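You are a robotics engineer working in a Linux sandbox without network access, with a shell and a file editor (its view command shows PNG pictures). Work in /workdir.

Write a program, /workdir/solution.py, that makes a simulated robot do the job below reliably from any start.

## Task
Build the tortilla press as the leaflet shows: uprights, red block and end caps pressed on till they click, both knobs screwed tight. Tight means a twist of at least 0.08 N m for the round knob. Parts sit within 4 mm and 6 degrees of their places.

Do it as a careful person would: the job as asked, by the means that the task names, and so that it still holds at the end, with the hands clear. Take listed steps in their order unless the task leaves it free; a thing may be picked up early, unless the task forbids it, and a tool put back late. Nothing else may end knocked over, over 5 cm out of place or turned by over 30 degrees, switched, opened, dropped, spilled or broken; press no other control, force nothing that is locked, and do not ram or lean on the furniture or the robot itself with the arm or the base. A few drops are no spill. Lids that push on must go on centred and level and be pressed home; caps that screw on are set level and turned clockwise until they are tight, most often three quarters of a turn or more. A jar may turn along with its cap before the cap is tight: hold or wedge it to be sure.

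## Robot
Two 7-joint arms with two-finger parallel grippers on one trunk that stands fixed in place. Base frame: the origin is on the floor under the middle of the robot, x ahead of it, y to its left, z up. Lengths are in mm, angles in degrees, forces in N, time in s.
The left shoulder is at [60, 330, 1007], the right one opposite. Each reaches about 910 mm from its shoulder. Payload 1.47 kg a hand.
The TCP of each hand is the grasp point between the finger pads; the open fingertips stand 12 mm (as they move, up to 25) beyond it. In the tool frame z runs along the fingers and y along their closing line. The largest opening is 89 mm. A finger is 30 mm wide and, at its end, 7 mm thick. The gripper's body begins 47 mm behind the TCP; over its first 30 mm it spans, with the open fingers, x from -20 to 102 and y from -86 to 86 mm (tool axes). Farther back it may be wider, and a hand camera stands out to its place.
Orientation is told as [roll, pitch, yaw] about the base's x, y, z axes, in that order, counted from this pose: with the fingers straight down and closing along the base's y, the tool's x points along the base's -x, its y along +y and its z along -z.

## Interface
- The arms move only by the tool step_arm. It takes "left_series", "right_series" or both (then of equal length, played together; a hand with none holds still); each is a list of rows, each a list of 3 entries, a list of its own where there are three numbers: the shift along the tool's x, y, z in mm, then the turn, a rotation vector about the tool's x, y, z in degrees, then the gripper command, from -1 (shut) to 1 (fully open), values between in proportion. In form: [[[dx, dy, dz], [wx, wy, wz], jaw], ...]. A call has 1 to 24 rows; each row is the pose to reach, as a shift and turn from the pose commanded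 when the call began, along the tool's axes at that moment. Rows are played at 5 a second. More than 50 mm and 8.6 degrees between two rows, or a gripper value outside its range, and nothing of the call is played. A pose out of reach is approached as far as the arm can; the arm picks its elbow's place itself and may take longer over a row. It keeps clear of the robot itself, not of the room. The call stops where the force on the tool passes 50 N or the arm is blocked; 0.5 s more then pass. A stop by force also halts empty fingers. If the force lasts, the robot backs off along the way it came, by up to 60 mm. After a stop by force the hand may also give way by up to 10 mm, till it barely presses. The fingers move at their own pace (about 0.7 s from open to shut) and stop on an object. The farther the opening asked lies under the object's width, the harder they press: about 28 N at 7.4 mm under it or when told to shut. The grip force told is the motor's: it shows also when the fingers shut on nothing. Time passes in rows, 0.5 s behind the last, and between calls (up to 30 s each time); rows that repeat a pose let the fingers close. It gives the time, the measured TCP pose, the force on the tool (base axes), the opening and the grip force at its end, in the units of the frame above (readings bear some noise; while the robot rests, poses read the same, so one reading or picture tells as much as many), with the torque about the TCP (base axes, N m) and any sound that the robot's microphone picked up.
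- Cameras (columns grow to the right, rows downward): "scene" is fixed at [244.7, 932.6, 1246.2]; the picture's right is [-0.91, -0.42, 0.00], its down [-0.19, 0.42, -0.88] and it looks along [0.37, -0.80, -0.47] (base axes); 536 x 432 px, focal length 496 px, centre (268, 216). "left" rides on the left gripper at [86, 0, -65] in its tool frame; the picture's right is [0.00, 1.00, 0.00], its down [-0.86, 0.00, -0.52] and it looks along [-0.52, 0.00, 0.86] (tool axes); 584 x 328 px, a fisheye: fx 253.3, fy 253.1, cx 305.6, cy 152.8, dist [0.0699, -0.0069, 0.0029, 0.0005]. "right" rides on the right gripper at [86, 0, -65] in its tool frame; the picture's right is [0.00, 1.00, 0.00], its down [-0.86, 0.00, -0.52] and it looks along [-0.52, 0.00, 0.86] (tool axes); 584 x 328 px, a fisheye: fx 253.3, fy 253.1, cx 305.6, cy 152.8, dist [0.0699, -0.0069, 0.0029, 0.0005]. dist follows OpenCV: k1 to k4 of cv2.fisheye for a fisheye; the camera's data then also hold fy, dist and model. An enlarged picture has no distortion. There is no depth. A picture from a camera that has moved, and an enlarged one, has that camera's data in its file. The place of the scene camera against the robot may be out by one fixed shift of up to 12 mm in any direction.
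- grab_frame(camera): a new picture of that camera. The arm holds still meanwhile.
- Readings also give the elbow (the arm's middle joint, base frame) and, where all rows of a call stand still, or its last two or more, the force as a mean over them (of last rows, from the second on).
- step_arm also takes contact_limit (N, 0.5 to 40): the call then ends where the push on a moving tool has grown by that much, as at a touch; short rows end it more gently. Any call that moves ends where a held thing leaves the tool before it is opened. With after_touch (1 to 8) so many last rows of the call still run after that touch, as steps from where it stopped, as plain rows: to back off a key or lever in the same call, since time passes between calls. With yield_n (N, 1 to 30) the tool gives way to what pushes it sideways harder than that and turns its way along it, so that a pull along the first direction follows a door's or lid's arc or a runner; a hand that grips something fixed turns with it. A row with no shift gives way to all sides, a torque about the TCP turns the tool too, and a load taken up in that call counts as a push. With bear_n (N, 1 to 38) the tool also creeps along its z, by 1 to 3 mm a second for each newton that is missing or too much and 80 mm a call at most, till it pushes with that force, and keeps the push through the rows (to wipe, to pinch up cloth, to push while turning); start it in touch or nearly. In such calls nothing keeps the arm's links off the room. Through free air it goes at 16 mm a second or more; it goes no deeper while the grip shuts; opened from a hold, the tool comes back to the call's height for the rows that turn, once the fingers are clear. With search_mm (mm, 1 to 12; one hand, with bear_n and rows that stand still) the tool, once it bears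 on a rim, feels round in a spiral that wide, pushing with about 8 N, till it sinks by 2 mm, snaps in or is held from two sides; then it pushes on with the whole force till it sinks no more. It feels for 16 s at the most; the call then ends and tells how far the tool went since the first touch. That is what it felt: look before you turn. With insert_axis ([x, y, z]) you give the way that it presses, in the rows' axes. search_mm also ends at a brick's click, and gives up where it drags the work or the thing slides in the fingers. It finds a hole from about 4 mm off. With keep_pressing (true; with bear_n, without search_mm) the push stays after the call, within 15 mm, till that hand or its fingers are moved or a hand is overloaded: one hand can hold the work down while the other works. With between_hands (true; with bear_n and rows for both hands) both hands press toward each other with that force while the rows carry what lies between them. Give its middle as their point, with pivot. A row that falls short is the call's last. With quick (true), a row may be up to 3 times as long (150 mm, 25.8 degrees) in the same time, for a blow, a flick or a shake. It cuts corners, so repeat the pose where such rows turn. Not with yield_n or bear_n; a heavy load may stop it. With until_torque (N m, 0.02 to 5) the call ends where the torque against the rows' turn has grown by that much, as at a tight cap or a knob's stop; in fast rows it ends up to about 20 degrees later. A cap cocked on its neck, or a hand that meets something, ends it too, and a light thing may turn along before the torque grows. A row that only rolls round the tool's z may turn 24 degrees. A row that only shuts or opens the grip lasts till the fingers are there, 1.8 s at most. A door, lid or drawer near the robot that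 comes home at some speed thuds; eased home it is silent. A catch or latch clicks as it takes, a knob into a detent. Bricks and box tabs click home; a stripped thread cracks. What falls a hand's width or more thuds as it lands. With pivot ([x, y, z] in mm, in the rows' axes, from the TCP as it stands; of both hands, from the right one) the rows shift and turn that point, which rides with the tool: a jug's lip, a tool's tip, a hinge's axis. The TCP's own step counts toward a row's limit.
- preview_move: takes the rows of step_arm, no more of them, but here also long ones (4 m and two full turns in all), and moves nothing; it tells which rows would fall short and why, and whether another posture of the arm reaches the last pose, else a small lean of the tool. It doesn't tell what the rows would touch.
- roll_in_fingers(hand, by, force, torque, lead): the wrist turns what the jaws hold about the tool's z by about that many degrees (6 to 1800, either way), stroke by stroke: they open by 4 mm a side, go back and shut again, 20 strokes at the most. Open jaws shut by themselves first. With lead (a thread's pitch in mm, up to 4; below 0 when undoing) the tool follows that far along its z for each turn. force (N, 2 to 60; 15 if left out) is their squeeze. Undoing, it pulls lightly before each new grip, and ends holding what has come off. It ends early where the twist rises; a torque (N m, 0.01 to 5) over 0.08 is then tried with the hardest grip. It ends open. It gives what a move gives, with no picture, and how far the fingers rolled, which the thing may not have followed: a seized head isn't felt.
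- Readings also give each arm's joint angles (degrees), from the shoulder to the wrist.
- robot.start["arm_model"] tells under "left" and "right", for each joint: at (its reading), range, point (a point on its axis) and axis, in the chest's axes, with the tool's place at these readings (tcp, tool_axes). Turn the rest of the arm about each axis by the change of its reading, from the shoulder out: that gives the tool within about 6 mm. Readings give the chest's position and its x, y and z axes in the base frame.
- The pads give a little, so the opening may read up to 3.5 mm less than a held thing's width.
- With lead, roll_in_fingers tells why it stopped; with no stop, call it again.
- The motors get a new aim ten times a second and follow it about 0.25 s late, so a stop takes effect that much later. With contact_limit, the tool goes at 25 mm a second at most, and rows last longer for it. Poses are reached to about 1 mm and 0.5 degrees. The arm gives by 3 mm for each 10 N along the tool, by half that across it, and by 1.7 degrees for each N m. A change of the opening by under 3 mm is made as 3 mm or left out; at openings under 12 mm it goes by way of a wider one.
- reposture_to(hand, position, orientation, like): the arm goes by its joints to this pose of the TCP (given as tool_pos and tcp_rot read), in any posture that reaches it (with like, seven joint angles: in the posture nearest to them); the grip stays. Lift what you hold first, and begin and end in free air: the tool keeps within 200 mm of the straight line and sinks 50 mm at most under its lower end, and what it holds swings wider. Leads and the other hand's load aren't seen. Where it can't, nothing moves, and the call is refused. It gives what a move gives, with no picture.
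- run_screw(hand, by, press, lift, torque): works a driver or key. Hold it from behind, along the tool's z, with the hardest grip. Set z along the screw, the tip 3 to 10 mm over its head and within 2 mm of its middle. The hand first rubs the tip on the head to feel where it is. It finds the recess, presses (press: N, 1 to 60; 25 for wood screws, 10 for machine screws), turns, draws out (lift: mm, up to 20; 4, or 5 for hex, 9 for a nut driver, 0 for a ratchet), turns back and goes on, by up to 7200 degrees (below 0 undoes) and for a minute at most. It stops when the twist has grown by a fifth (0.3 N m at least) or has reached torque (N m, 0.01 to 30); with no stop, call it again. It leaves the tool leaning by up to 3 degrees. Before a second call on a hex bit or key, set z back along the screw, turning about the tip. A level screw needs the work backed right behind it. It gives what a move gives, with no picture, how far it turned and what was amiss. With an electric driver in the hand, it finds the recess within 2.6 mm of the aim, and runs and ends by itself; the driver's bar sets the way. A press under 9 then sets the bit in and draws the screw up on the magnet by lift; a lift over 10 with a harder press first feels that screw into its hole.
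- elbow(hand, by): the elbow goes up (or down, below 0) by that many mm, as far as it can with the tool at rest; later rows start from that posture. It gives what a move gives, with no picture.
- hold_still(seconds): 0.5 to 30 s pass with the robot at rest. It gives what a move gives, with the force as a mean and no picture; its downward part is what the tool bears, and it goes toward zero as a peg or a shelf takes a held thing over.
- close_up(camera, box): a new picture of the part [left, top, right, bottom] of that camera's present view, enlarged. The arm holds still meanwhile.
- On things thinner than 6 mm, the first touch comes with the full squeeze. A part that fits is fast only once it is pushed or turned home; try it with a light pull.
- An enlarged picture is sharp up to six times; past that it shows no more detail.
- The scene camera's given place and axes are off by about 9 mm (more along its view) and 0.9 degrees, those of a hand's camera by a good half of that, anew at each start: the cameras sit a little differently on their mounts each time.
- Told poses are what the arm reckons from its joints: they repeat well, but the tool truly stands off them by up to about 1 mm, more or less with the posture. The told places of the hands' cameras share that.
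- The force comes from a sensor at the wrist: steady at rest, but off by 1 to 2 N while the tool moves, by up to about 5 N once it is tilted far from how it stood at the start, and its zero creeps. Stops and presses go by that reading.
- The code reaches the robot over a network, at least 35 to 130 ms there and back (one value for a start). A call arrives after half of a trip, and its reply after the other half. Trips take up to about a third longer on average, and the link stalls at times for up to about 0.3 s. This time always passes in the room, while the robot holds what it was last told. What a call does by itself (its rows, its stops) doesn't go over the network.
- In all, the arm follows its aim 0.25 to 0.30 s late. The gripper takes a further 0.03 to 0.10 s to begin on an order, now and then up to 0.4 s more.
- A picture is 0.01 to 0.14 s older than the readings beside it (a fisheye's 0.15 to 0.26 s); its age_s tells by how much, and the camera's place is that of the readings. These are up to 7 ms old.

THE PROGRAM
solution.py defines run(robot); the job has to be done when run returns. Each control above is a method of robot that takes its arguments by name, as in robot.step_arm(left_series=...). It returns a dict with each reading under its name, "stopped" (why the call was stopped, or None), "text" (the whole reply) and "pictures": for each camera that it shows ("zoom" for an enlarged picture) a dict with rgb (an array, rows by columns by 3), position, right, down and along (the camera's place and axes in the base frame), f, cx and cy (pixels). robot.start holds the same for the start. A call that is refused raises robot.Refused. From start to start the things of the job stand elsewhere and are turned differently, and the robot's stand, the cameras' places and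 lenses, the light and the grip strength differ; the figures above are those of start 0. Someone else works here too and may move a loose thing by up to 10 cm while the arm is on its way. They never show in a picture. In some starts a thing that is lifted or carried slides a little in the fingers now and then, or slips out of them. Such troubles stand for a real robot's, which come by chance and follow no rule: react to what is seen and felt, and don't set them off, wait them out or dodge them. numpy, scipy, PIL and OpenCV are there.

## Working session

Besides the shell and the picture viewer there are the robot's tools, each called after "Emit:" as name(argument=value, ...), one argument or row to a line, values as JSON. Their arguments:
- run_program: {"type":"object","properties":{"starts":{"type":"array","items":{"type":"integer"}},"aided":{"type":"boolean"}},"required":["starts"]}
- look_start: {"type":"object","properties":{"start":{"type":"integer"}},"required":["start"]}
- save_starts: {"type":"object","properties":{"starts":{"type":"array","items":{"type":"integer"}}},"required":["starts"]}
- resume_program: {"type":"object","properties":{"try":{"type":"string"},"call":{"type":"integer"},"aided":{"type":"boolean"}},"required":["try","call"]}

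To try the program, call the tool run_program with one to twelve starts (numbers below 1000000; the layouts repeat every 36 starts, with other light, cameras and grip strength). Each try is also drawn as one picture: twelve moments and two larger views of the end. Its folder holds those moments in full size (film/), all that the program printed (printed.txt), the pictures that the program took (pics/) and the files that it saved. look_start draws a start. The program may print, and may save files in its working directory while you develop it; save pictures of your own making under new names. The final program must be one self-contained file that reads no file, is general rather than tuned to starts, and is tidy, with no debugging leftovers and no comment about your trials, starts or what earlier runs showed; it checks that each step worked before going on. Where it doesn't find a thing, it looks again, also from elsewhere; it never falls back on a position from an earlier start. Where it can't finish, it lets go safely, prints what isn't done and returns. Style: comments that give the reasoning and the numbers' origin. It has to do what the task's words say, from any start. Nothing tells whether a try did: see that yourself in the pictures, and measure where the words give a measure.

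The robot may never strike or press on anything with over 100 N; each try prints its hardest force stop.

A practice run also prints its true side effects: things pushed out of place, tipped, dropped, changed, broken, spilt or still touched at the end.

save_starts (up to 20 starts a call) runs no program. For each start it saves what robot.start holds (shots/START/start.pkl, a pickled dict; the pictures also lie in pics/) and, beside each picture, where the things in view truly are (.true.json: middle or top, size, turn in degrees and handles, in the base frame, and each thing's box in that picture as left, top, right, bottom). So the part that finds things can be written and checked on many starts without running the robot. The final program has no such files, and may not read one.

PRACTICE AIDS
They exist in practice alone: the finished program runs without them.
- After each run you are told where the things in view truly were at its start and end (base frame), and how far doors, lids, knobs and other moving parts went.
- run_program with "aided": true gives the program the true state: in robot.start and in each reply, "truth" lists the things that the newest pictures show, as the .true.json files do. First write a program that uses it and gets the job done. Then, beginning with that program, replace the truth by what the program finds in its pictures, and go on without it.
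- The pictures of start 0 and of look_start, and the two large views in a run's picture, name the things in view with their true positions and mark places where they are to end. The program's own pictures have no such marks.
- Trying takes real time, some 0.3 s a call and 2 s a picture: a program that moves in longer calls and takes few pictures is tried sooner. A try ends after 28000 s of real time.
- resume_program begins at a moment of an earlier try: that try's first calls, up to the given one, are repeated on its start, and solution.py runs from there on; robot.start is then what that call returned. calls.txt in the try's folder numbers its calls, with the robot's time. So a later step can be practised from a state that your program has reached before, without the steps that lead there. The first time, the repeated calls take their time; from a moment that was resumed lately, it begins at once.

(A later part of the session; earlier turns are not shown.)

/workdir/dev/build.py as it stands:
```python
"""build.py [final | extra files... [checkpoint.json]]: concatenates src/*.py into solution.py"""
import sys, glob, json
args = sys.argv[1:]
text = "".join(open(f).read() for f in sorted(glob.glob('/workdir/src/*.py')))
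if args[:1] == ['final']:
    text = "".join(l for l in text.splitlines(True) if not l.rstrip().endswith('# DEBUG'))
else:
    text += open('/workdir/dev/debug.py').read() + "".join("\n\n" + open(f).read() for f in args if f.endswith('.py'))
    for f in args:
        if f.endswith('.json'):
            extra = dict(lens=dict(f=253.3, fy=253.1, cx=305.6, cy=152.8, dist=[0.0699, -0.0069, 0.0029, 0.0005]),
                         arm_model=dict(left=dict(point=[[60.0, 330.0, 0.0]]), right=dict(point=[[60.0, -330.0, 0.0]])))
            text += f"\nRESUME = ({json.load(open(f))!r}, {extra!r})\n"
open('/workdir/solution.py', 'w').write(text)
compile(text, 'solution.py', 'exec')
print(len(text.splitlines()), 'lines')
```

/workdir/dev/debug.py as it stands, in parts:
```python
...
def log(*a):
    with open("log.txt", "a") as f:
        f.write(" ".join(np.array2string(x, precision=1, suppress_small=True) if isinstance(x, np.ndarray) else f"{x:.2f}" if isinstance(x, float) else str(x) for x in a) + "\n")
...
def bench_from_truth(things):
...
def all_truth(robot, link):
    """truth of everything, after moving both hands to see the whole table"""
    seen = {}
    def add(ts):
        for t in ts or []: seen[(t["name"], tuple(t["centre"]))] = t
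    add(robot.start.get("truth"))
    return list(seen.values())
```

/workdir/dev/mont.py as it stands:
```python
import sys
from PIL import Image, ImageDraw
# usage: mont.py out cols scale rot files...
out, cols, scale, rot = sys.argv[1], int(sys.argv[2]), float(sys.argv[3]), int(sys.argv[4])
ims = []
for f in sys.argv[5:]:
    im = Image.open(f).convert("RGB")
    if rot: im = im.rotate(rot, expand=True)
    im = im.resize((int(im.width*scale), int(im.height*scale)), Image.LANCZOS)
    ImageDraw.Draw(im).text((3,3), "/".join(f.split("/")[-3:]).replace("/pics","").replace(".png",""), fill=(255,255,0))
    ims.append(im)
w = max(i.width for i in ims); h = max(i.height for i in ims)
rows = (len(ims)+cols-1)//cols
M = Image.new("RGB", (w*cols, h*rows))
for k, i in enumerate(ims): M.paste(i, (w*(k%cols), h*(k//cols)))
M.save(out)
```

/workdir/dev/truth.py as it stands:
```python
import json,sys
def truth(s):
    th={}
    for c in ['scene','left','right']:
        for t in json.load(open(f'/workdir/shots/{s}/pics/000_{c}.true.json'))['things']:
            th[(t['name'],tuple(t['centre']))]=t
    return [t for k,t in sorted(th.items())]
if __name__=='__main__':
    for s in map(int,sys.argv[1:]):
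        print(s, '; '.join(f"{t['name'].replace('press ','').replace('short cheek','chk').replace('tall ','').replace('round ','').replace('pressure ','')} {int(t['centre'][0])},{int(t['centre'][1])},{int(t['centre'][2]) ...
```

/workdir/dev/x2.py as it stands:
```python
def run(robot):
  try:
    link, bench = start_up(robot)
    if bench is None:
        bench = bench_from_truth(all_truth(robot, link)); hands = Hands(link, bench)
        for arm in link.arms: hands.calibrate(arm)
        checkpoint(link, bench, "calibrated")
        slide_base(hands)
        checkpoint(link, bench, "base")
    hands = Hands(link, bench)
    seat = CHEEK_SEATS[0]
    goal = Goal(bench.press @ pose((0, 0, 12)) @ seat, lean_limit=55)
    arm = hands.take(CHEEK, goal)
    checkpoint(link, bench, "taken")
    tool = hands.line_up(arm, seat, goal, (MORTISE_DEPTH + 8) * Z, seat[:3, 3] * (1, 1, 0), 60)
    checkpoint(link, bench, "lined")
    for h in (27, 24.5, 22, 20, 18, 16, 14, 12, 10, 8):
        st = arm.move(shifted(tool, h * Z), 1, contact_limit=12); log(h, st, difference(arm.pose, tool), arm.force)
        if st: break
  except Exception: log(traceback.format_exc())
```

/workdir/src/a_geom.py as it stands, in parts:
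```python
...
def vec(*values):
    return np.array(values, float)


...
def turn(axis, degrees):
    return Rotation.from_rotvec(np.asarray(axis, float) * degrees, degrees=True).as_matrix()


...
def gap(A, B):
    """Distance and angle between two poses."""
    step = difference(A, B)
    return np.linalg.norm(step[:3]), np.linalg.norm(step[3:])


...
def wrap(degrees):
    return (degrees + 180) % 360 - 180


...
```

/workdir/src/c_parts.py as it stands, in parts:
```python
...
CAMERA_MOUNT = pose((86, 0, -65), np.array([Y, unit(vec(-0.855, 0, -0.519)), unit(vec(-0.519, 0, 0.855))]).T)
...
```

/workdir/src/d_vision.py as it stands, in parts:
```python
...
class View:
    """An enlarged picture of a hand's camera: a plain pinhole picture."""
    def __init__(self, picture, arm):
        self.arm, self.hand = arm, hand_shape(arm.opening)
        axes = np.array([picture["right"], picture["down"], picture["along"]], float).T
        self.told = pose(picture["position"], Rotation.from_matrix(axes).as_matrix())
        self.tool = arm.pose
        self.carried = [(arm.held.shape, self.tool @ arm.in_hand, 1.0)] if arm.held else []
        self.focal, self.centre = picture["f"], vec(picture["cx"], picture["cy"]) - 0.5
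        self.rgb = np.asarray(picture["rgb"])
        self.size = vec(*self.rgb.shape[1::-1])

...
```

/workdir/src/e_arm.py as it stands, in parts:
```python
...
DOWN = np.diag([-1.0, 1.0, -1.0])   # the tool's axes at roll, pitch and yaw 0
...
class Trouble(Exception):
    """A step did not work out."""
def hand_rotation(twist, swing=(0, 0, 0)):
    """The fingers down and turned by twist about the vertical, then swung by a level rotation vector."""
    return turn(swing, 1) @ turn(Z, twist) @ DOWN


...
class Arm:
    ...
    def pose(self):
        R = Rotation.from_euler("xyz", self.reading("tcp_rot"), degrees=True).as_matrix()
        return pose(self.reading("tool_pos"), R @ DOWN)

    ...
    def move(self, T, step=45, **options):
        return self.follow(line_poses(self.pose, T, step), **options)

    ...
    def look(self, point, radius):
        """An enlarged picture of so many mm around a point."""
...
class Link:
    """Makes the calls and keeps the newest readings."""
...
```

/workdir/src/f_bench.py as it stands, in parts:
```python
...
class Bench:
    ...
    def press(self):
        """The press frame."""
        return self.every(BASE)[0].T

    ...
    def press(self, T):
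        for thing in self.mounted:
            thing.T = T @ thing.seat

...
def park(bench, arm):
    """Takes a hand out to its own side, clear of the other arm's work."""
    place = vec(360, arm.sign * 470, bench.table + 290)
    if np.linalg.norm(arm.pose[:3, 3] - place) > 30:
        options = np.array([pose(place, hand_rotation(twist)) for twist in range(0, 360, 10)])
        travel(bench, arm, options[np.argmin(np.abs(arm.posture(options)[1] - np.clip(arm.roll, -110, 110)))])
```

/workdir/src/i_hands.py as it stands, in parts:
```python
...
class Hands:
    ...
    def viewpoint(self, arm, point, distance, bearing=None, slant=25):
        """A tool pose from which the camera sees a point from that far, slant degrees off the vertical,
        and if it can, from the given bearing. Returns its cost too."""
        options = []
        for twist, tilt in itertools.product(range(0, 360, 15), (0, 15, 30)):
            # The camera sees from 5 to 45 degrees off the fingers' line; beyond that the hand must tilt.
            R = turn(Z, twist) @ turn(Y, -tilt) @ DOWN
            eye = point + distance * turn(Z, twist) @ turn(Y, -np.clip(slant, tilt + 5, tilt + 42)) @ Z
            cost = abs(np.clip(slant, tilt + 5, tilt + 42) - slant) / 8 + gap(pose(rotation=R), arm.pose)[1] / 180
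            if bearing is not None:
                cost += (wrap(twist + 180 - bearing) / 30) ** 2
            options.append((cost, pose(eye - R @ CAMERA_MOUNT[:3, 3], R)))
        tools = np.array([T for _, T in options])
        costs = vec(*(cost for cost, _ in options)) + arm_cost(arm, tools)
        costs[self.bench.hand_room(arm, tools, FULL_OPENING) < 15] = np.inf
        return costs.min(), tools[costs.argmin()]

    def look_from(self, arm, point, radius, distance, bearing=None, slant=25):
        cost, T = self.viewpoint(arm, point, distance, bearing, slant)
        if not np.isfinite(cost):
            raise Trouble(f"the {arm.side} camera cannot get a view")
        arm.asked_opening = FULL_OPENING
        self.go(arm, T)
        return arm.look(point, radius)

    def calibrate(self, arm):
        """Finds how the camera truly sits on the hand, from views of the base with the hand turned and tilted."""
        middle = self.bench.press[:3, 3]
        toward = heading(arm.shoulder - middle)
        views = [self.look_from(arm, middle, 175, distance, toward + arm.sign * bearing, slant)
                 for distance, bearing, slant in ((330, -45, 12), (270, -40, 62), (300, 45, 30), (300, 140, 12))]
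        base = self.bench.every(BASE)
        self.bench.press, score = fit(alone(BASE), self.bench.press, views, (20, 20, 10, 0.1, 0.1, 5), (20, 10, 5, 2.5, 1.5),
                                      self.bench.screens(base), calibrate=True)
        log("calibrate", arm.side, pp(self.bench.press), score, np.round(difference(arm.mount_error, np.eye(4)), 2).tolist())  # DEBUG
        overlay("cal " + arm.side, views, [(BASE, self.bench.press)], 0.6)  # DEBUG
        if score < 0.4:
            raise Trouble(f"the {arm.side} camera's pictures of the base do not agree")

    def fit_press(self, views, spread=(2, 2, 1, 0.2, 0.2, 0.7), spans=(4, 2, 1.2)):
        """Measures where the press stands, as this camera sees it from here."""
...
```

Emit:
resume_program(
  try="runs/011_start3",
  call=33,
  aided=true,
)

```text
start 3: the program ran to its end; ended at 84 s after 14 calls; force stops 0; side effects: none; picture: runs/012_start3/film.png
truly, at the start (base frame, mm): press base middle [578.0, 80.0, 757.0], turned -6.0 degrees; press plate middle [610.0, 499.0, 769.0], turned 35.0 degrees; press lever middle [510.0, -434.0, 766.0], turned 142.0 degrees; long pin middle [599.0, -197.0, 760.0], turned -90.0 degrees; short pin middle [592.0, -251.0, 760.0], turned -90.0 degrees; short cheek middle [414.0, 483.0, 756.0], turned -4.0 degrees; short cheek middle [411.0, 355.0, 757.0], turned -4.0 degrees; tall post middle [738.0, -310.0, 759.0], turned -61.0 degrees; tall post middle [654.0, -132.0, 749.0], turned -78.0 degrees; pressure block middle [670.0, 294.0, 769.0], turned -2.0 degrees; red end cap middle [474.0, -197.0, 760.0], turned -90.0 degrees; red end cap middle [474.0, -251.0, 760.0], turned -90.0 degrees; round knob middle [635.0, 346.0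, 766.0], turned 12.0 degrees; round knob middle [470.0, 322.0, 766.0], turned 114.0 degrees; press plate board middle [583.0, 385.0, 750.0], turned -92.0 degrees; cork rest middle [670.0, 294.0, 758.0], turned -92.0 degrees
truly, at the end (base frame, mm): press base middle [578.0, 80.0, 757.0], turned -6.0 degrees; press plate middle [611.0, 499.0, 769.0], turned 35.0 degrees; press lever middle [510.0, -434.0, 766.0], turned 142.0 degrees; long pin middle [599.0, -197.0, 760.0], turned -90.0 degrees; short pin middle [592.0, -251.0, 760.0], turned -90.0 degrees; short cheek middle [414.0, 483.0, 756.0], turned -3.0 degrees; short cheek middle [384.0, 354.0, 749.0], turned 1.0 degrees; tall post middle [738.0, -310.0, 759.0], turned -61.0 degrees; tall post middle [654.0, -132.0, 749.0], turned -78.0 degrees; pressure block middle [670.0, 294.0, 769.0], turned -2.0 degrees; red end cap middle [474.0, -197.0, 760.0], turned -90.0 degrees; red end cap middle [474.0, -251.0, 760.0], turned -90.0 degrees; round knob middle [635.0, 346.0, 766.0], turned 12.0 degrees; round knob middle [470.0, 322.0, 766.0], turned 114.0 degrees; press plate board middle [583.0, 385.0, 750.0], turned -92.0 degrees; cork rest middle [670.0, 294.0, 758.0], turned -92.0 degrees
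```

```bash
cd /workdir; r=$(ls -d runs/* | tail -1); cat $r/log.txt; ls $r
```

```text
plan cheek left 4.71 [409.5 333.3 778. ][180. -46.  86.] 52.00 True
  fit cheek [-0.6 -1.3  5.8 -3.3 -4.5  0.3] 0.66
  grip 13.70 36 [-0.5 -0.5 -0.  -0.   0.2 -0.2]
Traceback (most recent call last):
  File "solution.py", line 1409, in run
    arm = hands.take(CHEEK, goal)
  File "solution.py", line 1189, in take
    self.pick(plan)
    ~~~~~~~~~^^^^^^
  File "solution.py", line 1141, in pick
    raise Trouble(f"the fingers did not close on the {thing.shape.name}")
<run_path>.Trouble: the fingers did not close on the cheek

calls.txt
calls_log.txt
film
film.png
log.txt
ov_042_fit_cheek.jpg
pics
printed.txt
solution.py
views.txt
```

View /workdir/runs/012_start3/ov_042_fit_cheek.jpg

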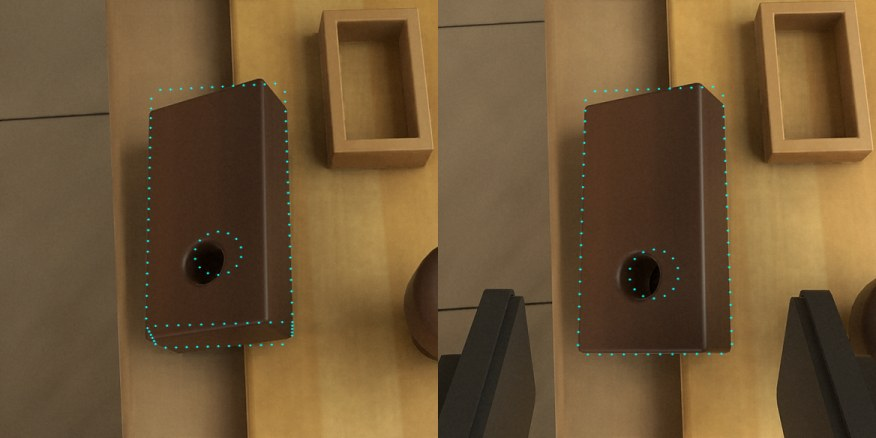

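```bash
cd /workdir; r=runs/012_start3; cut -c1-230 $r/calls_log.txt; ls $r/pics
```

```text
#34 t=67.6 step_arm {'right_series': 16} r p=[359.8, -470.2, 1032.2] r=[0.2, -0.1, -179.8] F=[0.5, -0.4, 0.1] M=[0.05, 0.08, -0.01] o=88.8 g=0.0 q=[-34, -29, 7, 133, 3, 76, -28]
#35 t=68.4 step_arm {'right_series': 1} r p=[360.8, -469.4, 1030.2] r=[0.2, -0.1, -179.8] F=[0.2, 0.0, 0.1] M=[0.0, 0.02, -0.01] o=88.8 g=0.0 q=[-34, -29, 7, 134, 3, 75, -28]
#36 t=71.8 step_arm {'left_series': 14} l p=[404.1, 251.5, 1030.2] r=[0.1, 45.8, -93.6] F=[0.3, 1.0, 0.4] M=[-0.09, -0.03, 0.02] o=88.8 g=0.0 q=[-114, 10, 154, 122, -39, 98, 134]
#37 t=73.5 step_arm {'left_series': 5} l p=[403.6, 252.4, 838.2] r=[-0.4, 46.1, -94.3] F=[0.3, 0.6, 0.1] M=[-0.03, -0.03, 0.02] o=88.8 g=0.1 q=[-109, -11, 144, 136, -36, 66, 143]
#38 t=74.6 hold_still {'seconds': 0.5}
#39 t=74.6 close_up {'camera': 'left', 'box': [239, 101, 374, 117]}
#40 t=75.7 step_arm {'left_series': 2} l p=[407.2, 307.5, 803.5] r=[-0.1, 45.9, -93.9] F=[0.0, 0.8, -0.3] M=[0.0, -0.06, -0.01] o=52.0 g=0.0 q=[-115, -13, 141, 142, -42, 56, 145]
#41 t=76.7 hold_still {'seconds': 0.5}
#42 t=76.7 close_up {'camera': 'left', 'box': [223, 152, 392, 168]}
#43 t=77.8 step_arm {'left_series': 2} l p=[406.5, 324.1, 794.6] r=[6.7, 43.1, -89.2] F=[0.7, 0.1, -0.3] M=[0.07, 0.02, 0.07] o=52.0 g=0.1 q=[-115, -10, 138, 147, -49, 50, 151]
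#44 t=79.4 step_arm {'left_series': 5, 'contact_limit': 7} l p=[406.8, 332.7, 784.8] r=[6.2, 42.8, -89.6] F=[0.4, 0.5, -0.3] M=[0.02, -0.01, 0.03] o=52.0 g=0.1 q=[-116, -12, 137, 147, -50, 47, 151]
#45 t=81.0 step_arm {'left_series': 1} l p=[408.3, 331.9, 787.9] r=[6.6, 42.7, -88.7] F=[-0.3, 0.5, 10.1] M=[0.13, -0.01, 0.13] o=13.7 g=27.9 q=[-119, -11, 140, 147, -50, 48, 152]
#46 t=83.0 step_arm {'left_series': 1} l p=[408.1, 331.8, 788.6] r=[6.6, 42.7, -88.7] F=[0.3, 0.5, 0.1] M=[-0.01, -0.02, 0.02] o=51.6 g=0.0 q=[-119, -11, 140, 147, -50, 48, 152]
#47 t=83.8 step_arm {'left_series': 1} l p=[402.3, 310.0, 807.2] r=[6.3, 42.8, -89.6] F=[0.1, 0.7, -0.1] M=[-0.02, -0.03, -0.01] o=51.6 g=0.1 q=[-115, -7, 140, 146, -48, 54, 151]
043_zoom.json
043_zoom.png
051_zoom.json
051_zoom.png
054_zoom.json
054_zoom.png
```

```bash
cd /workdir; python3 - <<'E'
import sys; sys.path.insert(0,'dev')
from truth import truth
import numpy as np, collections
d=collections.defaultdict(list)
for n in range(24):
    T=truth(n); b=[t for t in T if t['name']=='press base'][0]['centre']
    for t in T: d[t['name']].append(t['centre'][:2]+[t['centre'][0]-b[0], t['centre'][1]-b[1]])
for k,v in d.items(): v=np.array(v); print(k,len(v),v.min(0),v.max(0))
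E
python3 dev/mont.py /tmp/m.png 4 0.7 0 shots/{0,1,7,9}/pics/000_{left,right}.png
```

```text
long pin 24 [ 494. -397.  -37. -296.] [ 700. -195.   41. -228.]
press base 24 [ 461. -137.    0.    0.] [710.  83.   0.   0.]
press lever 24 [ 481. -642. -127. -528.] [ 739. -353.   97. -400.]
press plate 24 [504. 265.   9. 319.] [808. 499. 183. 444.]
press plate board 24 [490. 185. -46. 291.] [690. 385.  32. 357.]
pressure block 24 [ 417.   98. -164.  208.] [799. 480. 226. 476.]
red end cap 48 [ 369. -451. -162. -357.] [ 577. -189.  -84. -226.]
round knob 48 [ 340.   97. -167.  197.] [854. 528. 255. 527.]
short cheek 48 [ 317.  112. -201.  229.] [725. 519. 180. 486.]
short pin 24 [ 490. -451.  -44. -350.] [ 695. -249.   34. -282.]
tall post 48 [ 579. -476.    2. -397.] [ 906. -129.  257. -166.]
cork rest 16 [580.  98.  44. 204.] [730. 298. 122. 270.]
press lever board 6 [ 579. -387.  -27. -360.] [ 640. -283.   19. -320.]
```

View /tmp/m.png

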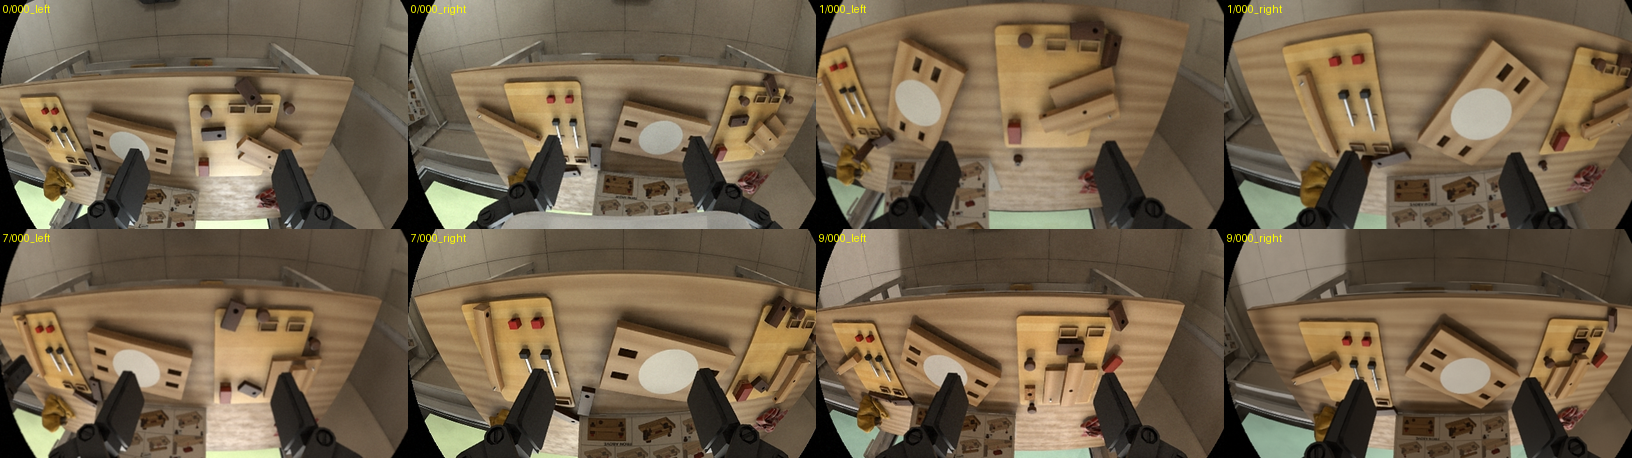

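```bash
cd /workdir; python3 - <<'E'
p='src/i_hands.py'; s=open(p).read()
i=s.index("        options = []\n        for twist, tilt"); j=s.index("        tools = np.array([T for _, T in options])")
s=s[:i]+'''        options = []
        for twist, tilt in itertools.product(range(0, 360, 15), (-30, -15, 0, 15, 30)):
            # The camera sees from 5 to 42 degrees off the fingers' line, with the picture's middle at 31.
            R, slope = turn(Z, twist) @ turn(Y, -tilt) @ DOWN, np.clip(slant, tilt + 5, tilt + 42)
            eye = point + distance * turn(Z, twist) @ turn(Y, -slope) @ Z
            cost = abs(slope - slant) / 8 + ((slope - tilt - 25) / 20) ** 2 + gap(pose(rotation=R), arm.pose)[1] / 180
            if bearing is not None:
                cost += (wrap(twist + 180 - bearing) / 30) ** 2
            options.append((cost, pose(eye - R @ CAMERA_MOUNT[:3, 3], R)))
'''+s[j:]
s=s.replace("((330, -45, 12), (270, -40, 62), (300, 45, 30), (300, 140, 12))","((320, 50, 20), (270, 70, 60), (300, 140, 25), (320, 215, 0))")
s=s.replace('''            raise Trouble(f"the {arm.side} camera's pictures of the base do not agree")
''','''            raise Trouble(f"the {arm.side} camera's pictures of the base do not agree")
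        return views
''')
open(p,'w').write(s)
E
cat >> dev/debug.py <<'E'
def save_views(name, views, **more):
    rows = [dict(side=v.arm.side, told=v.told, tool=v.tool, focal=v.focal, centre=v.centre, opening=v.opening, png=cv2.imencode(".png", v.rgb)[1].tobytes(),
                 mount=v.arm.mount_error) for v in views]
    pickle.dump(dict(views=rows, **more), open(name, "wb"))
def load_views(name):
    d = pickle.load(open(name, "rb")); views = []
    class A: pass
    for r in d["views"]:
        a = A(); a.side, a.mount_error, a.pose, a.opening, a.held = r["side"], r["mount"], r["tool"], r["opening"], None
        R = r["told"][:3, :3]
        views.append(View(dict(right=R[:, 0], down=R[:, 1], along=R[:, 2], position=r["told"][:3, 3], f=r["focal"], cx=r["centre"][0] + .5, cy=r["centre"][1] + .5,
                               rgb=cv2.imdecode(np.frombuffer(r["png"], np.uint8), 1)), a))
    return views, d
E
sed -i 's/        self.arm, self.hand = arm, hand_shape(arm.opening)/        self.arm, self.opening, self.hand = arm, arm.opening, hand_shape(arm.opening)/' src/d_vision.py
cat > dev/x3.py <<'E'
def run(robot):
  try:
    link = Link(robot); bench = bench_from_truth(all_truth(robot, link)); hands = Hands(link, bench); views = []
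    L, R = link.arms
    park(bench, R)
    L.move(pose((480, 60, L.pose[2, 3]), hand_rotation(20, (0, 0, 0))))
    views.append(L.look(vec(590, -20, 770), 330))
    for arm in link.arms:
        views += hands.calibrate(arm)
        for dx, dy in ((-90, 220), (-90, 450), (150, 450), (150, 220)):
            views.append(hands.look_from(arm, np.r_[bench.press[:2, 3] + (dx, arm.sign * dy), 750], 240, 340, 0, 0))
    save_views("survey.pkl", views, press=bench.press, truth=robot.start["truth"])
  except Exception: log(traceback.format_exc())
E
python3 dev/build.py dev/x3.py
```

```text
1423 lines
```

Emit:
run_program(
  starts=[0,1],
  aided=true,
)

```text
start 0: the program ran to its end; ended at 83 s after 60 calls; force stops 0; side effects: none; picture: runs/013_start0/film.png
truly, at the start (base frame, mm): press base middle [651.0, 66.0, 757.0], turned 76.0 degrees; press plate middle [660.0, 489.0, 769.0], turned 59.0 degrees; press lever middle [626.0, -433.0, 767.0], turned 66.0 degrees; long pin middle [649.0, -197.0, 760.0], turned -90.0 degrees; short pin middle [642.0, -251.0, 760.0], turned -90.0 degrees; short cheek middle [465.0, 414.0, 757.0], turned 128.0 degrees; short cheek middle [596.0, 330.0, 759.0], turned -174.0 degrees; tall post middle [861.0, -269.0, 749.0], turned -165.0 degrees; tall post middle [758.0, -142.0, 749.0], turned 84.0 degrees; pressure block middle [730.0, 298.0, 769.0], turned 0.0 degrees; red end cap middle [524.0, -197.0, 760.0], turned -90.0 degrees; red end cap middle [524.0, -251.0, 760.0], turned -90.0 degrees; round knob middle [510.0, 528.0, 756.0], turned -82.0 degrees; round knob middle [516.0, 311.0, 766.0], turned 75.0 degrees; press plate board middle [640.0, 385.0, 750.0], turned -90.0 degrees
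truly, at the end (base frame, mm): press base middle [651.0, 66.0, 757.0], turned 76.0 degrees; press plate middle [660.0, 489.0, 769.0], turned 59.0 degrees; press lever middle [626.0, -433.0, 767.0], turned 66.0 degrees; long pin middle [649.0, -197.0, 760.0], turned -90.0 degrees; short pin middle [642.0, -251.0, 760.0], turned -90.0 degrees; short cheek middle [465.0, 414.0, 757.0], turned 128.0 degrees; short cheek middle [596.0, 330.0, 759.0], turned -174.0 degrees; tall post middle [861.0, -269.0, 749.0], turned -165.0 degrees; tall post middle [758.0, -142.0, 749.0], turned 84.0 degrees; pressure block middle [730.0, 298.0, 769.0], turned 0.0 degrees; red end cap middle [524.0, -197.0, 760.0], turned -90.0 degrees; red end cap middle [524.0, -251.0, 760.0], turned -90.0 degrees; round knob middle [510.0, 528.0, 756.0], turned -82.0 degrees; round knob middle [516.0, 311.0, 766.0], turned 75.0 degrees; press lever board middle [640.0, -285.0, 750.0], turned -90.0 degrees; press leaflet middle [973.0, 48.0, 873.0], turned -100.0 degrees

start 1: the program ran to its end; ended at 72 s after 59 calls; force stops 0; side effects: none; picture: runs/013_start1/film.png
truly, at the start (base frame, mm): press base middle [544.0, -99.0, 757.0], turned 149.0 degrees; press plate middle [561.0, 305.0, 769.0], turned 113.0 degrees; press lever middle [568.0, -499.0, 768.0], turned 1.0 degrees; long pin middle [544.0, -351.0, 760.0], turned -89.0 degrees; short pin middle [538.0, -405.0, 760.0], turned -89.0 degrees; short cheek middle [419.0, 362.0, 757.0], turned -94.0 degrees; short cheek middle [381.0, 301.0, 759.0], turned -173.0 degrees; tall post middle [699.0, -324.0, 759.0], turned 24.0 degrees; tall post middle [717.0, -400.0, 796.0], turned -100.0 degrees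; pressure block middle [630.0, 148.0, 769.0], turned 0.0 degrees; red end cap middle [419.0, -354.0, 760.0], turned -89.0 degrees; red end cap middle [420.0, -408.0, 760.0], turned -89.0 degrees; round knob middle [403.0, 178.0, 766.0], turned -68.0 degrees; round knob middle [753.0, 151.0, 756.0], turned -76.0 degrees; press plate board middle [540.0, 235.0, 750.0], turned -90.0 degrees; cork rest middle [630.0, 148.0, 758.0], turned -90.0 degrees
truly, at the end (base frame, mm): press base middle [544.0, -99.0, 757.0], turned 149.0 degrees; press plate middle [561.0, 305.0, 769.0], turned 113.0 degrees; press lever middle [568.0, -499.0, 768.0], turned 1.0 degrees; long pin middle [544.0, -351.0, 760.0], turned -89.0 degrees; short pin middle [538.0, -405.0, 760.0], turned -89.0 degrees; short cheek middle [419.0, 362.0, 757.0], turned -94.0 degrees; short cheek middle [381.0, 301.0, 759.0], turned -173.0 degrees; tall post middle [699.0, -324.0, 759.0], turned 24.0 degrees; tall post middle [717.0, -400.0, 796.0], turned -100.0 degrees; pressure block middle [630.0, 148.0, 769.0], turned 0.0 degrees; red end cap middle [419.0, -354.0, 760.0], turned -89.0 degrees; red end cap middle [420.0, -408.0, 760.0], turned -89.0 degrees; round knob middle [403.0, 178.0, 766.0], turned -68.0 degrees; round knob middle [753.0, 151.0, 756.0], turned -76.0 degrees; press lever board middle [537.0, -439.0, 750.0], turned -89.0 degrees; press leaflet middle [876.0, -139.0, 873.0], turned -83.0 degrees
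```

```bash
cd /workdir; for r in $(ls -d runs/* | tail -2); do cat $r/log.txt; done; r=$(ls -d runs/* | tail -2|head -1); python3 dev/mont.py /tmp/m.png 6 0.5 0 $r/pics/*zoom.png
```

```text
calibrate left [652.8  67.  775.2][-0.1 -0.2 75.7] 0.87 [4.05, -4.58, -4.99, 0.17, -0.61, 0.17]
calibrate right [650.6  66.3 775.6][-0.1 -0.1 75.8] 0.89 [-3.4, 3.19, -12.86, 0.28, 0.1, -0.44]
calibrate left [543.3 -98.9 775.2][  0.    0.1 148.6] 0.87 [1.99, 2.61, 4.22, 0.03, -0.07, 0.02]
calibrate right [543.8 -98.5 776. ][ -0.    0.  148.8] 0.89 [2.07, -3.64, 4.16, 0.12, 0.19, -0.61]
```

View /tmp/m.png

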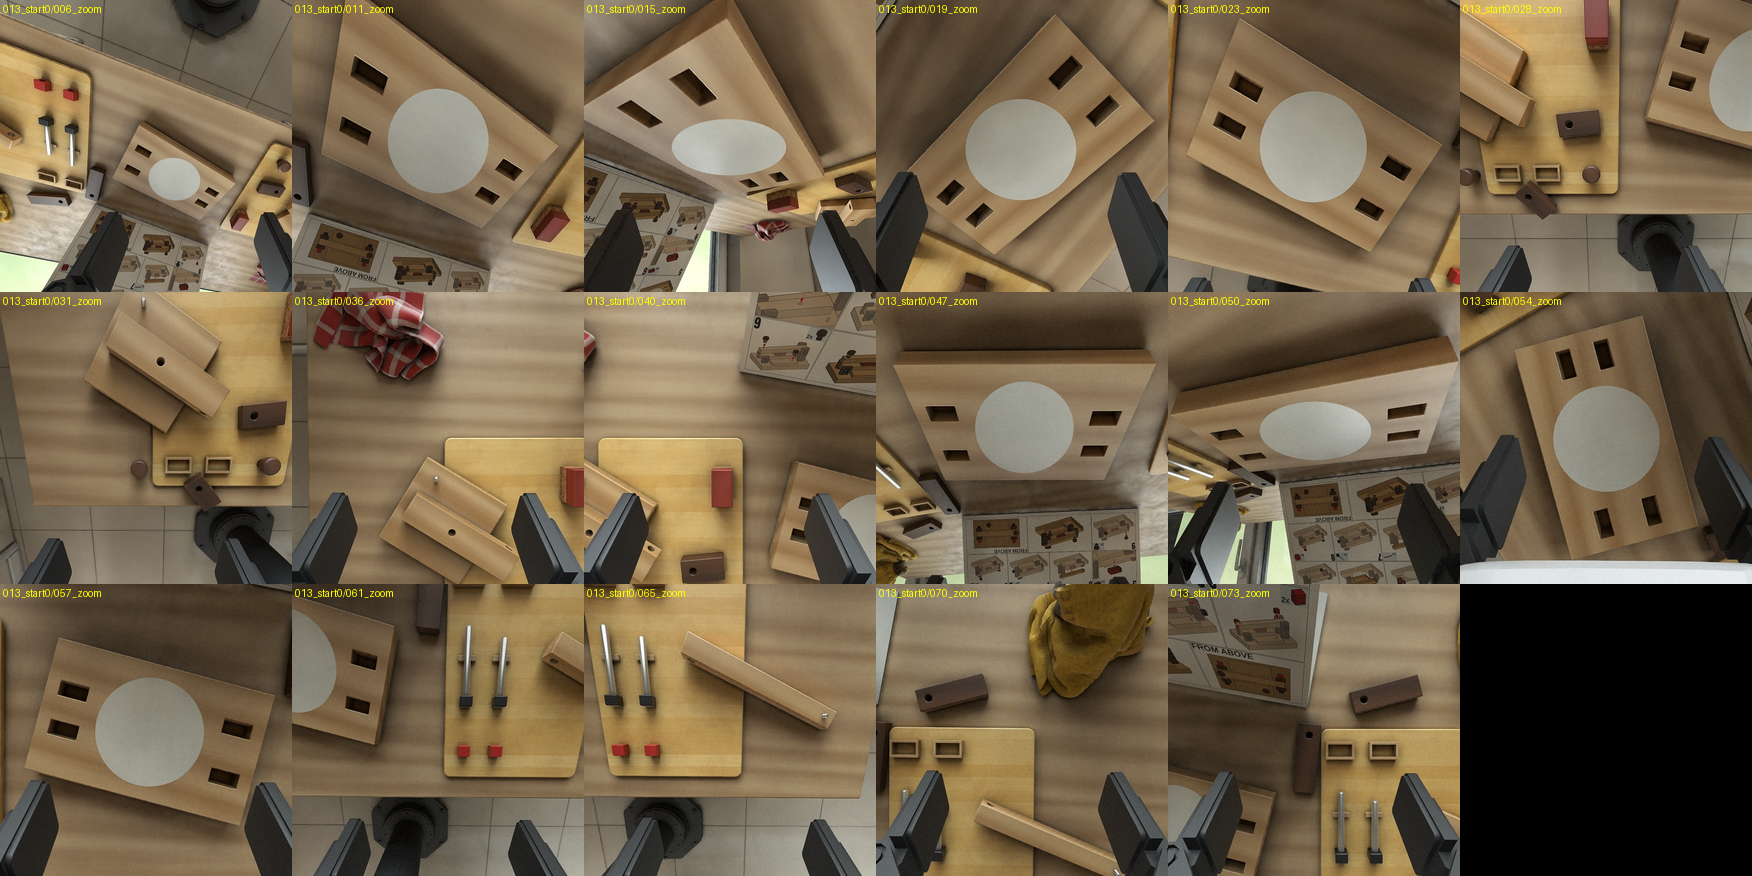

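```bash
cd /workdir; sed -i 's/((-90, 220), (-90, 450), (150, 450), (150, 220))/((-70, 220), (-70, 440), (130, 440), (130, 220))/' dev/x3.py; python3 dev/build.py dev/x3.py
```

```text
1423 lines
```

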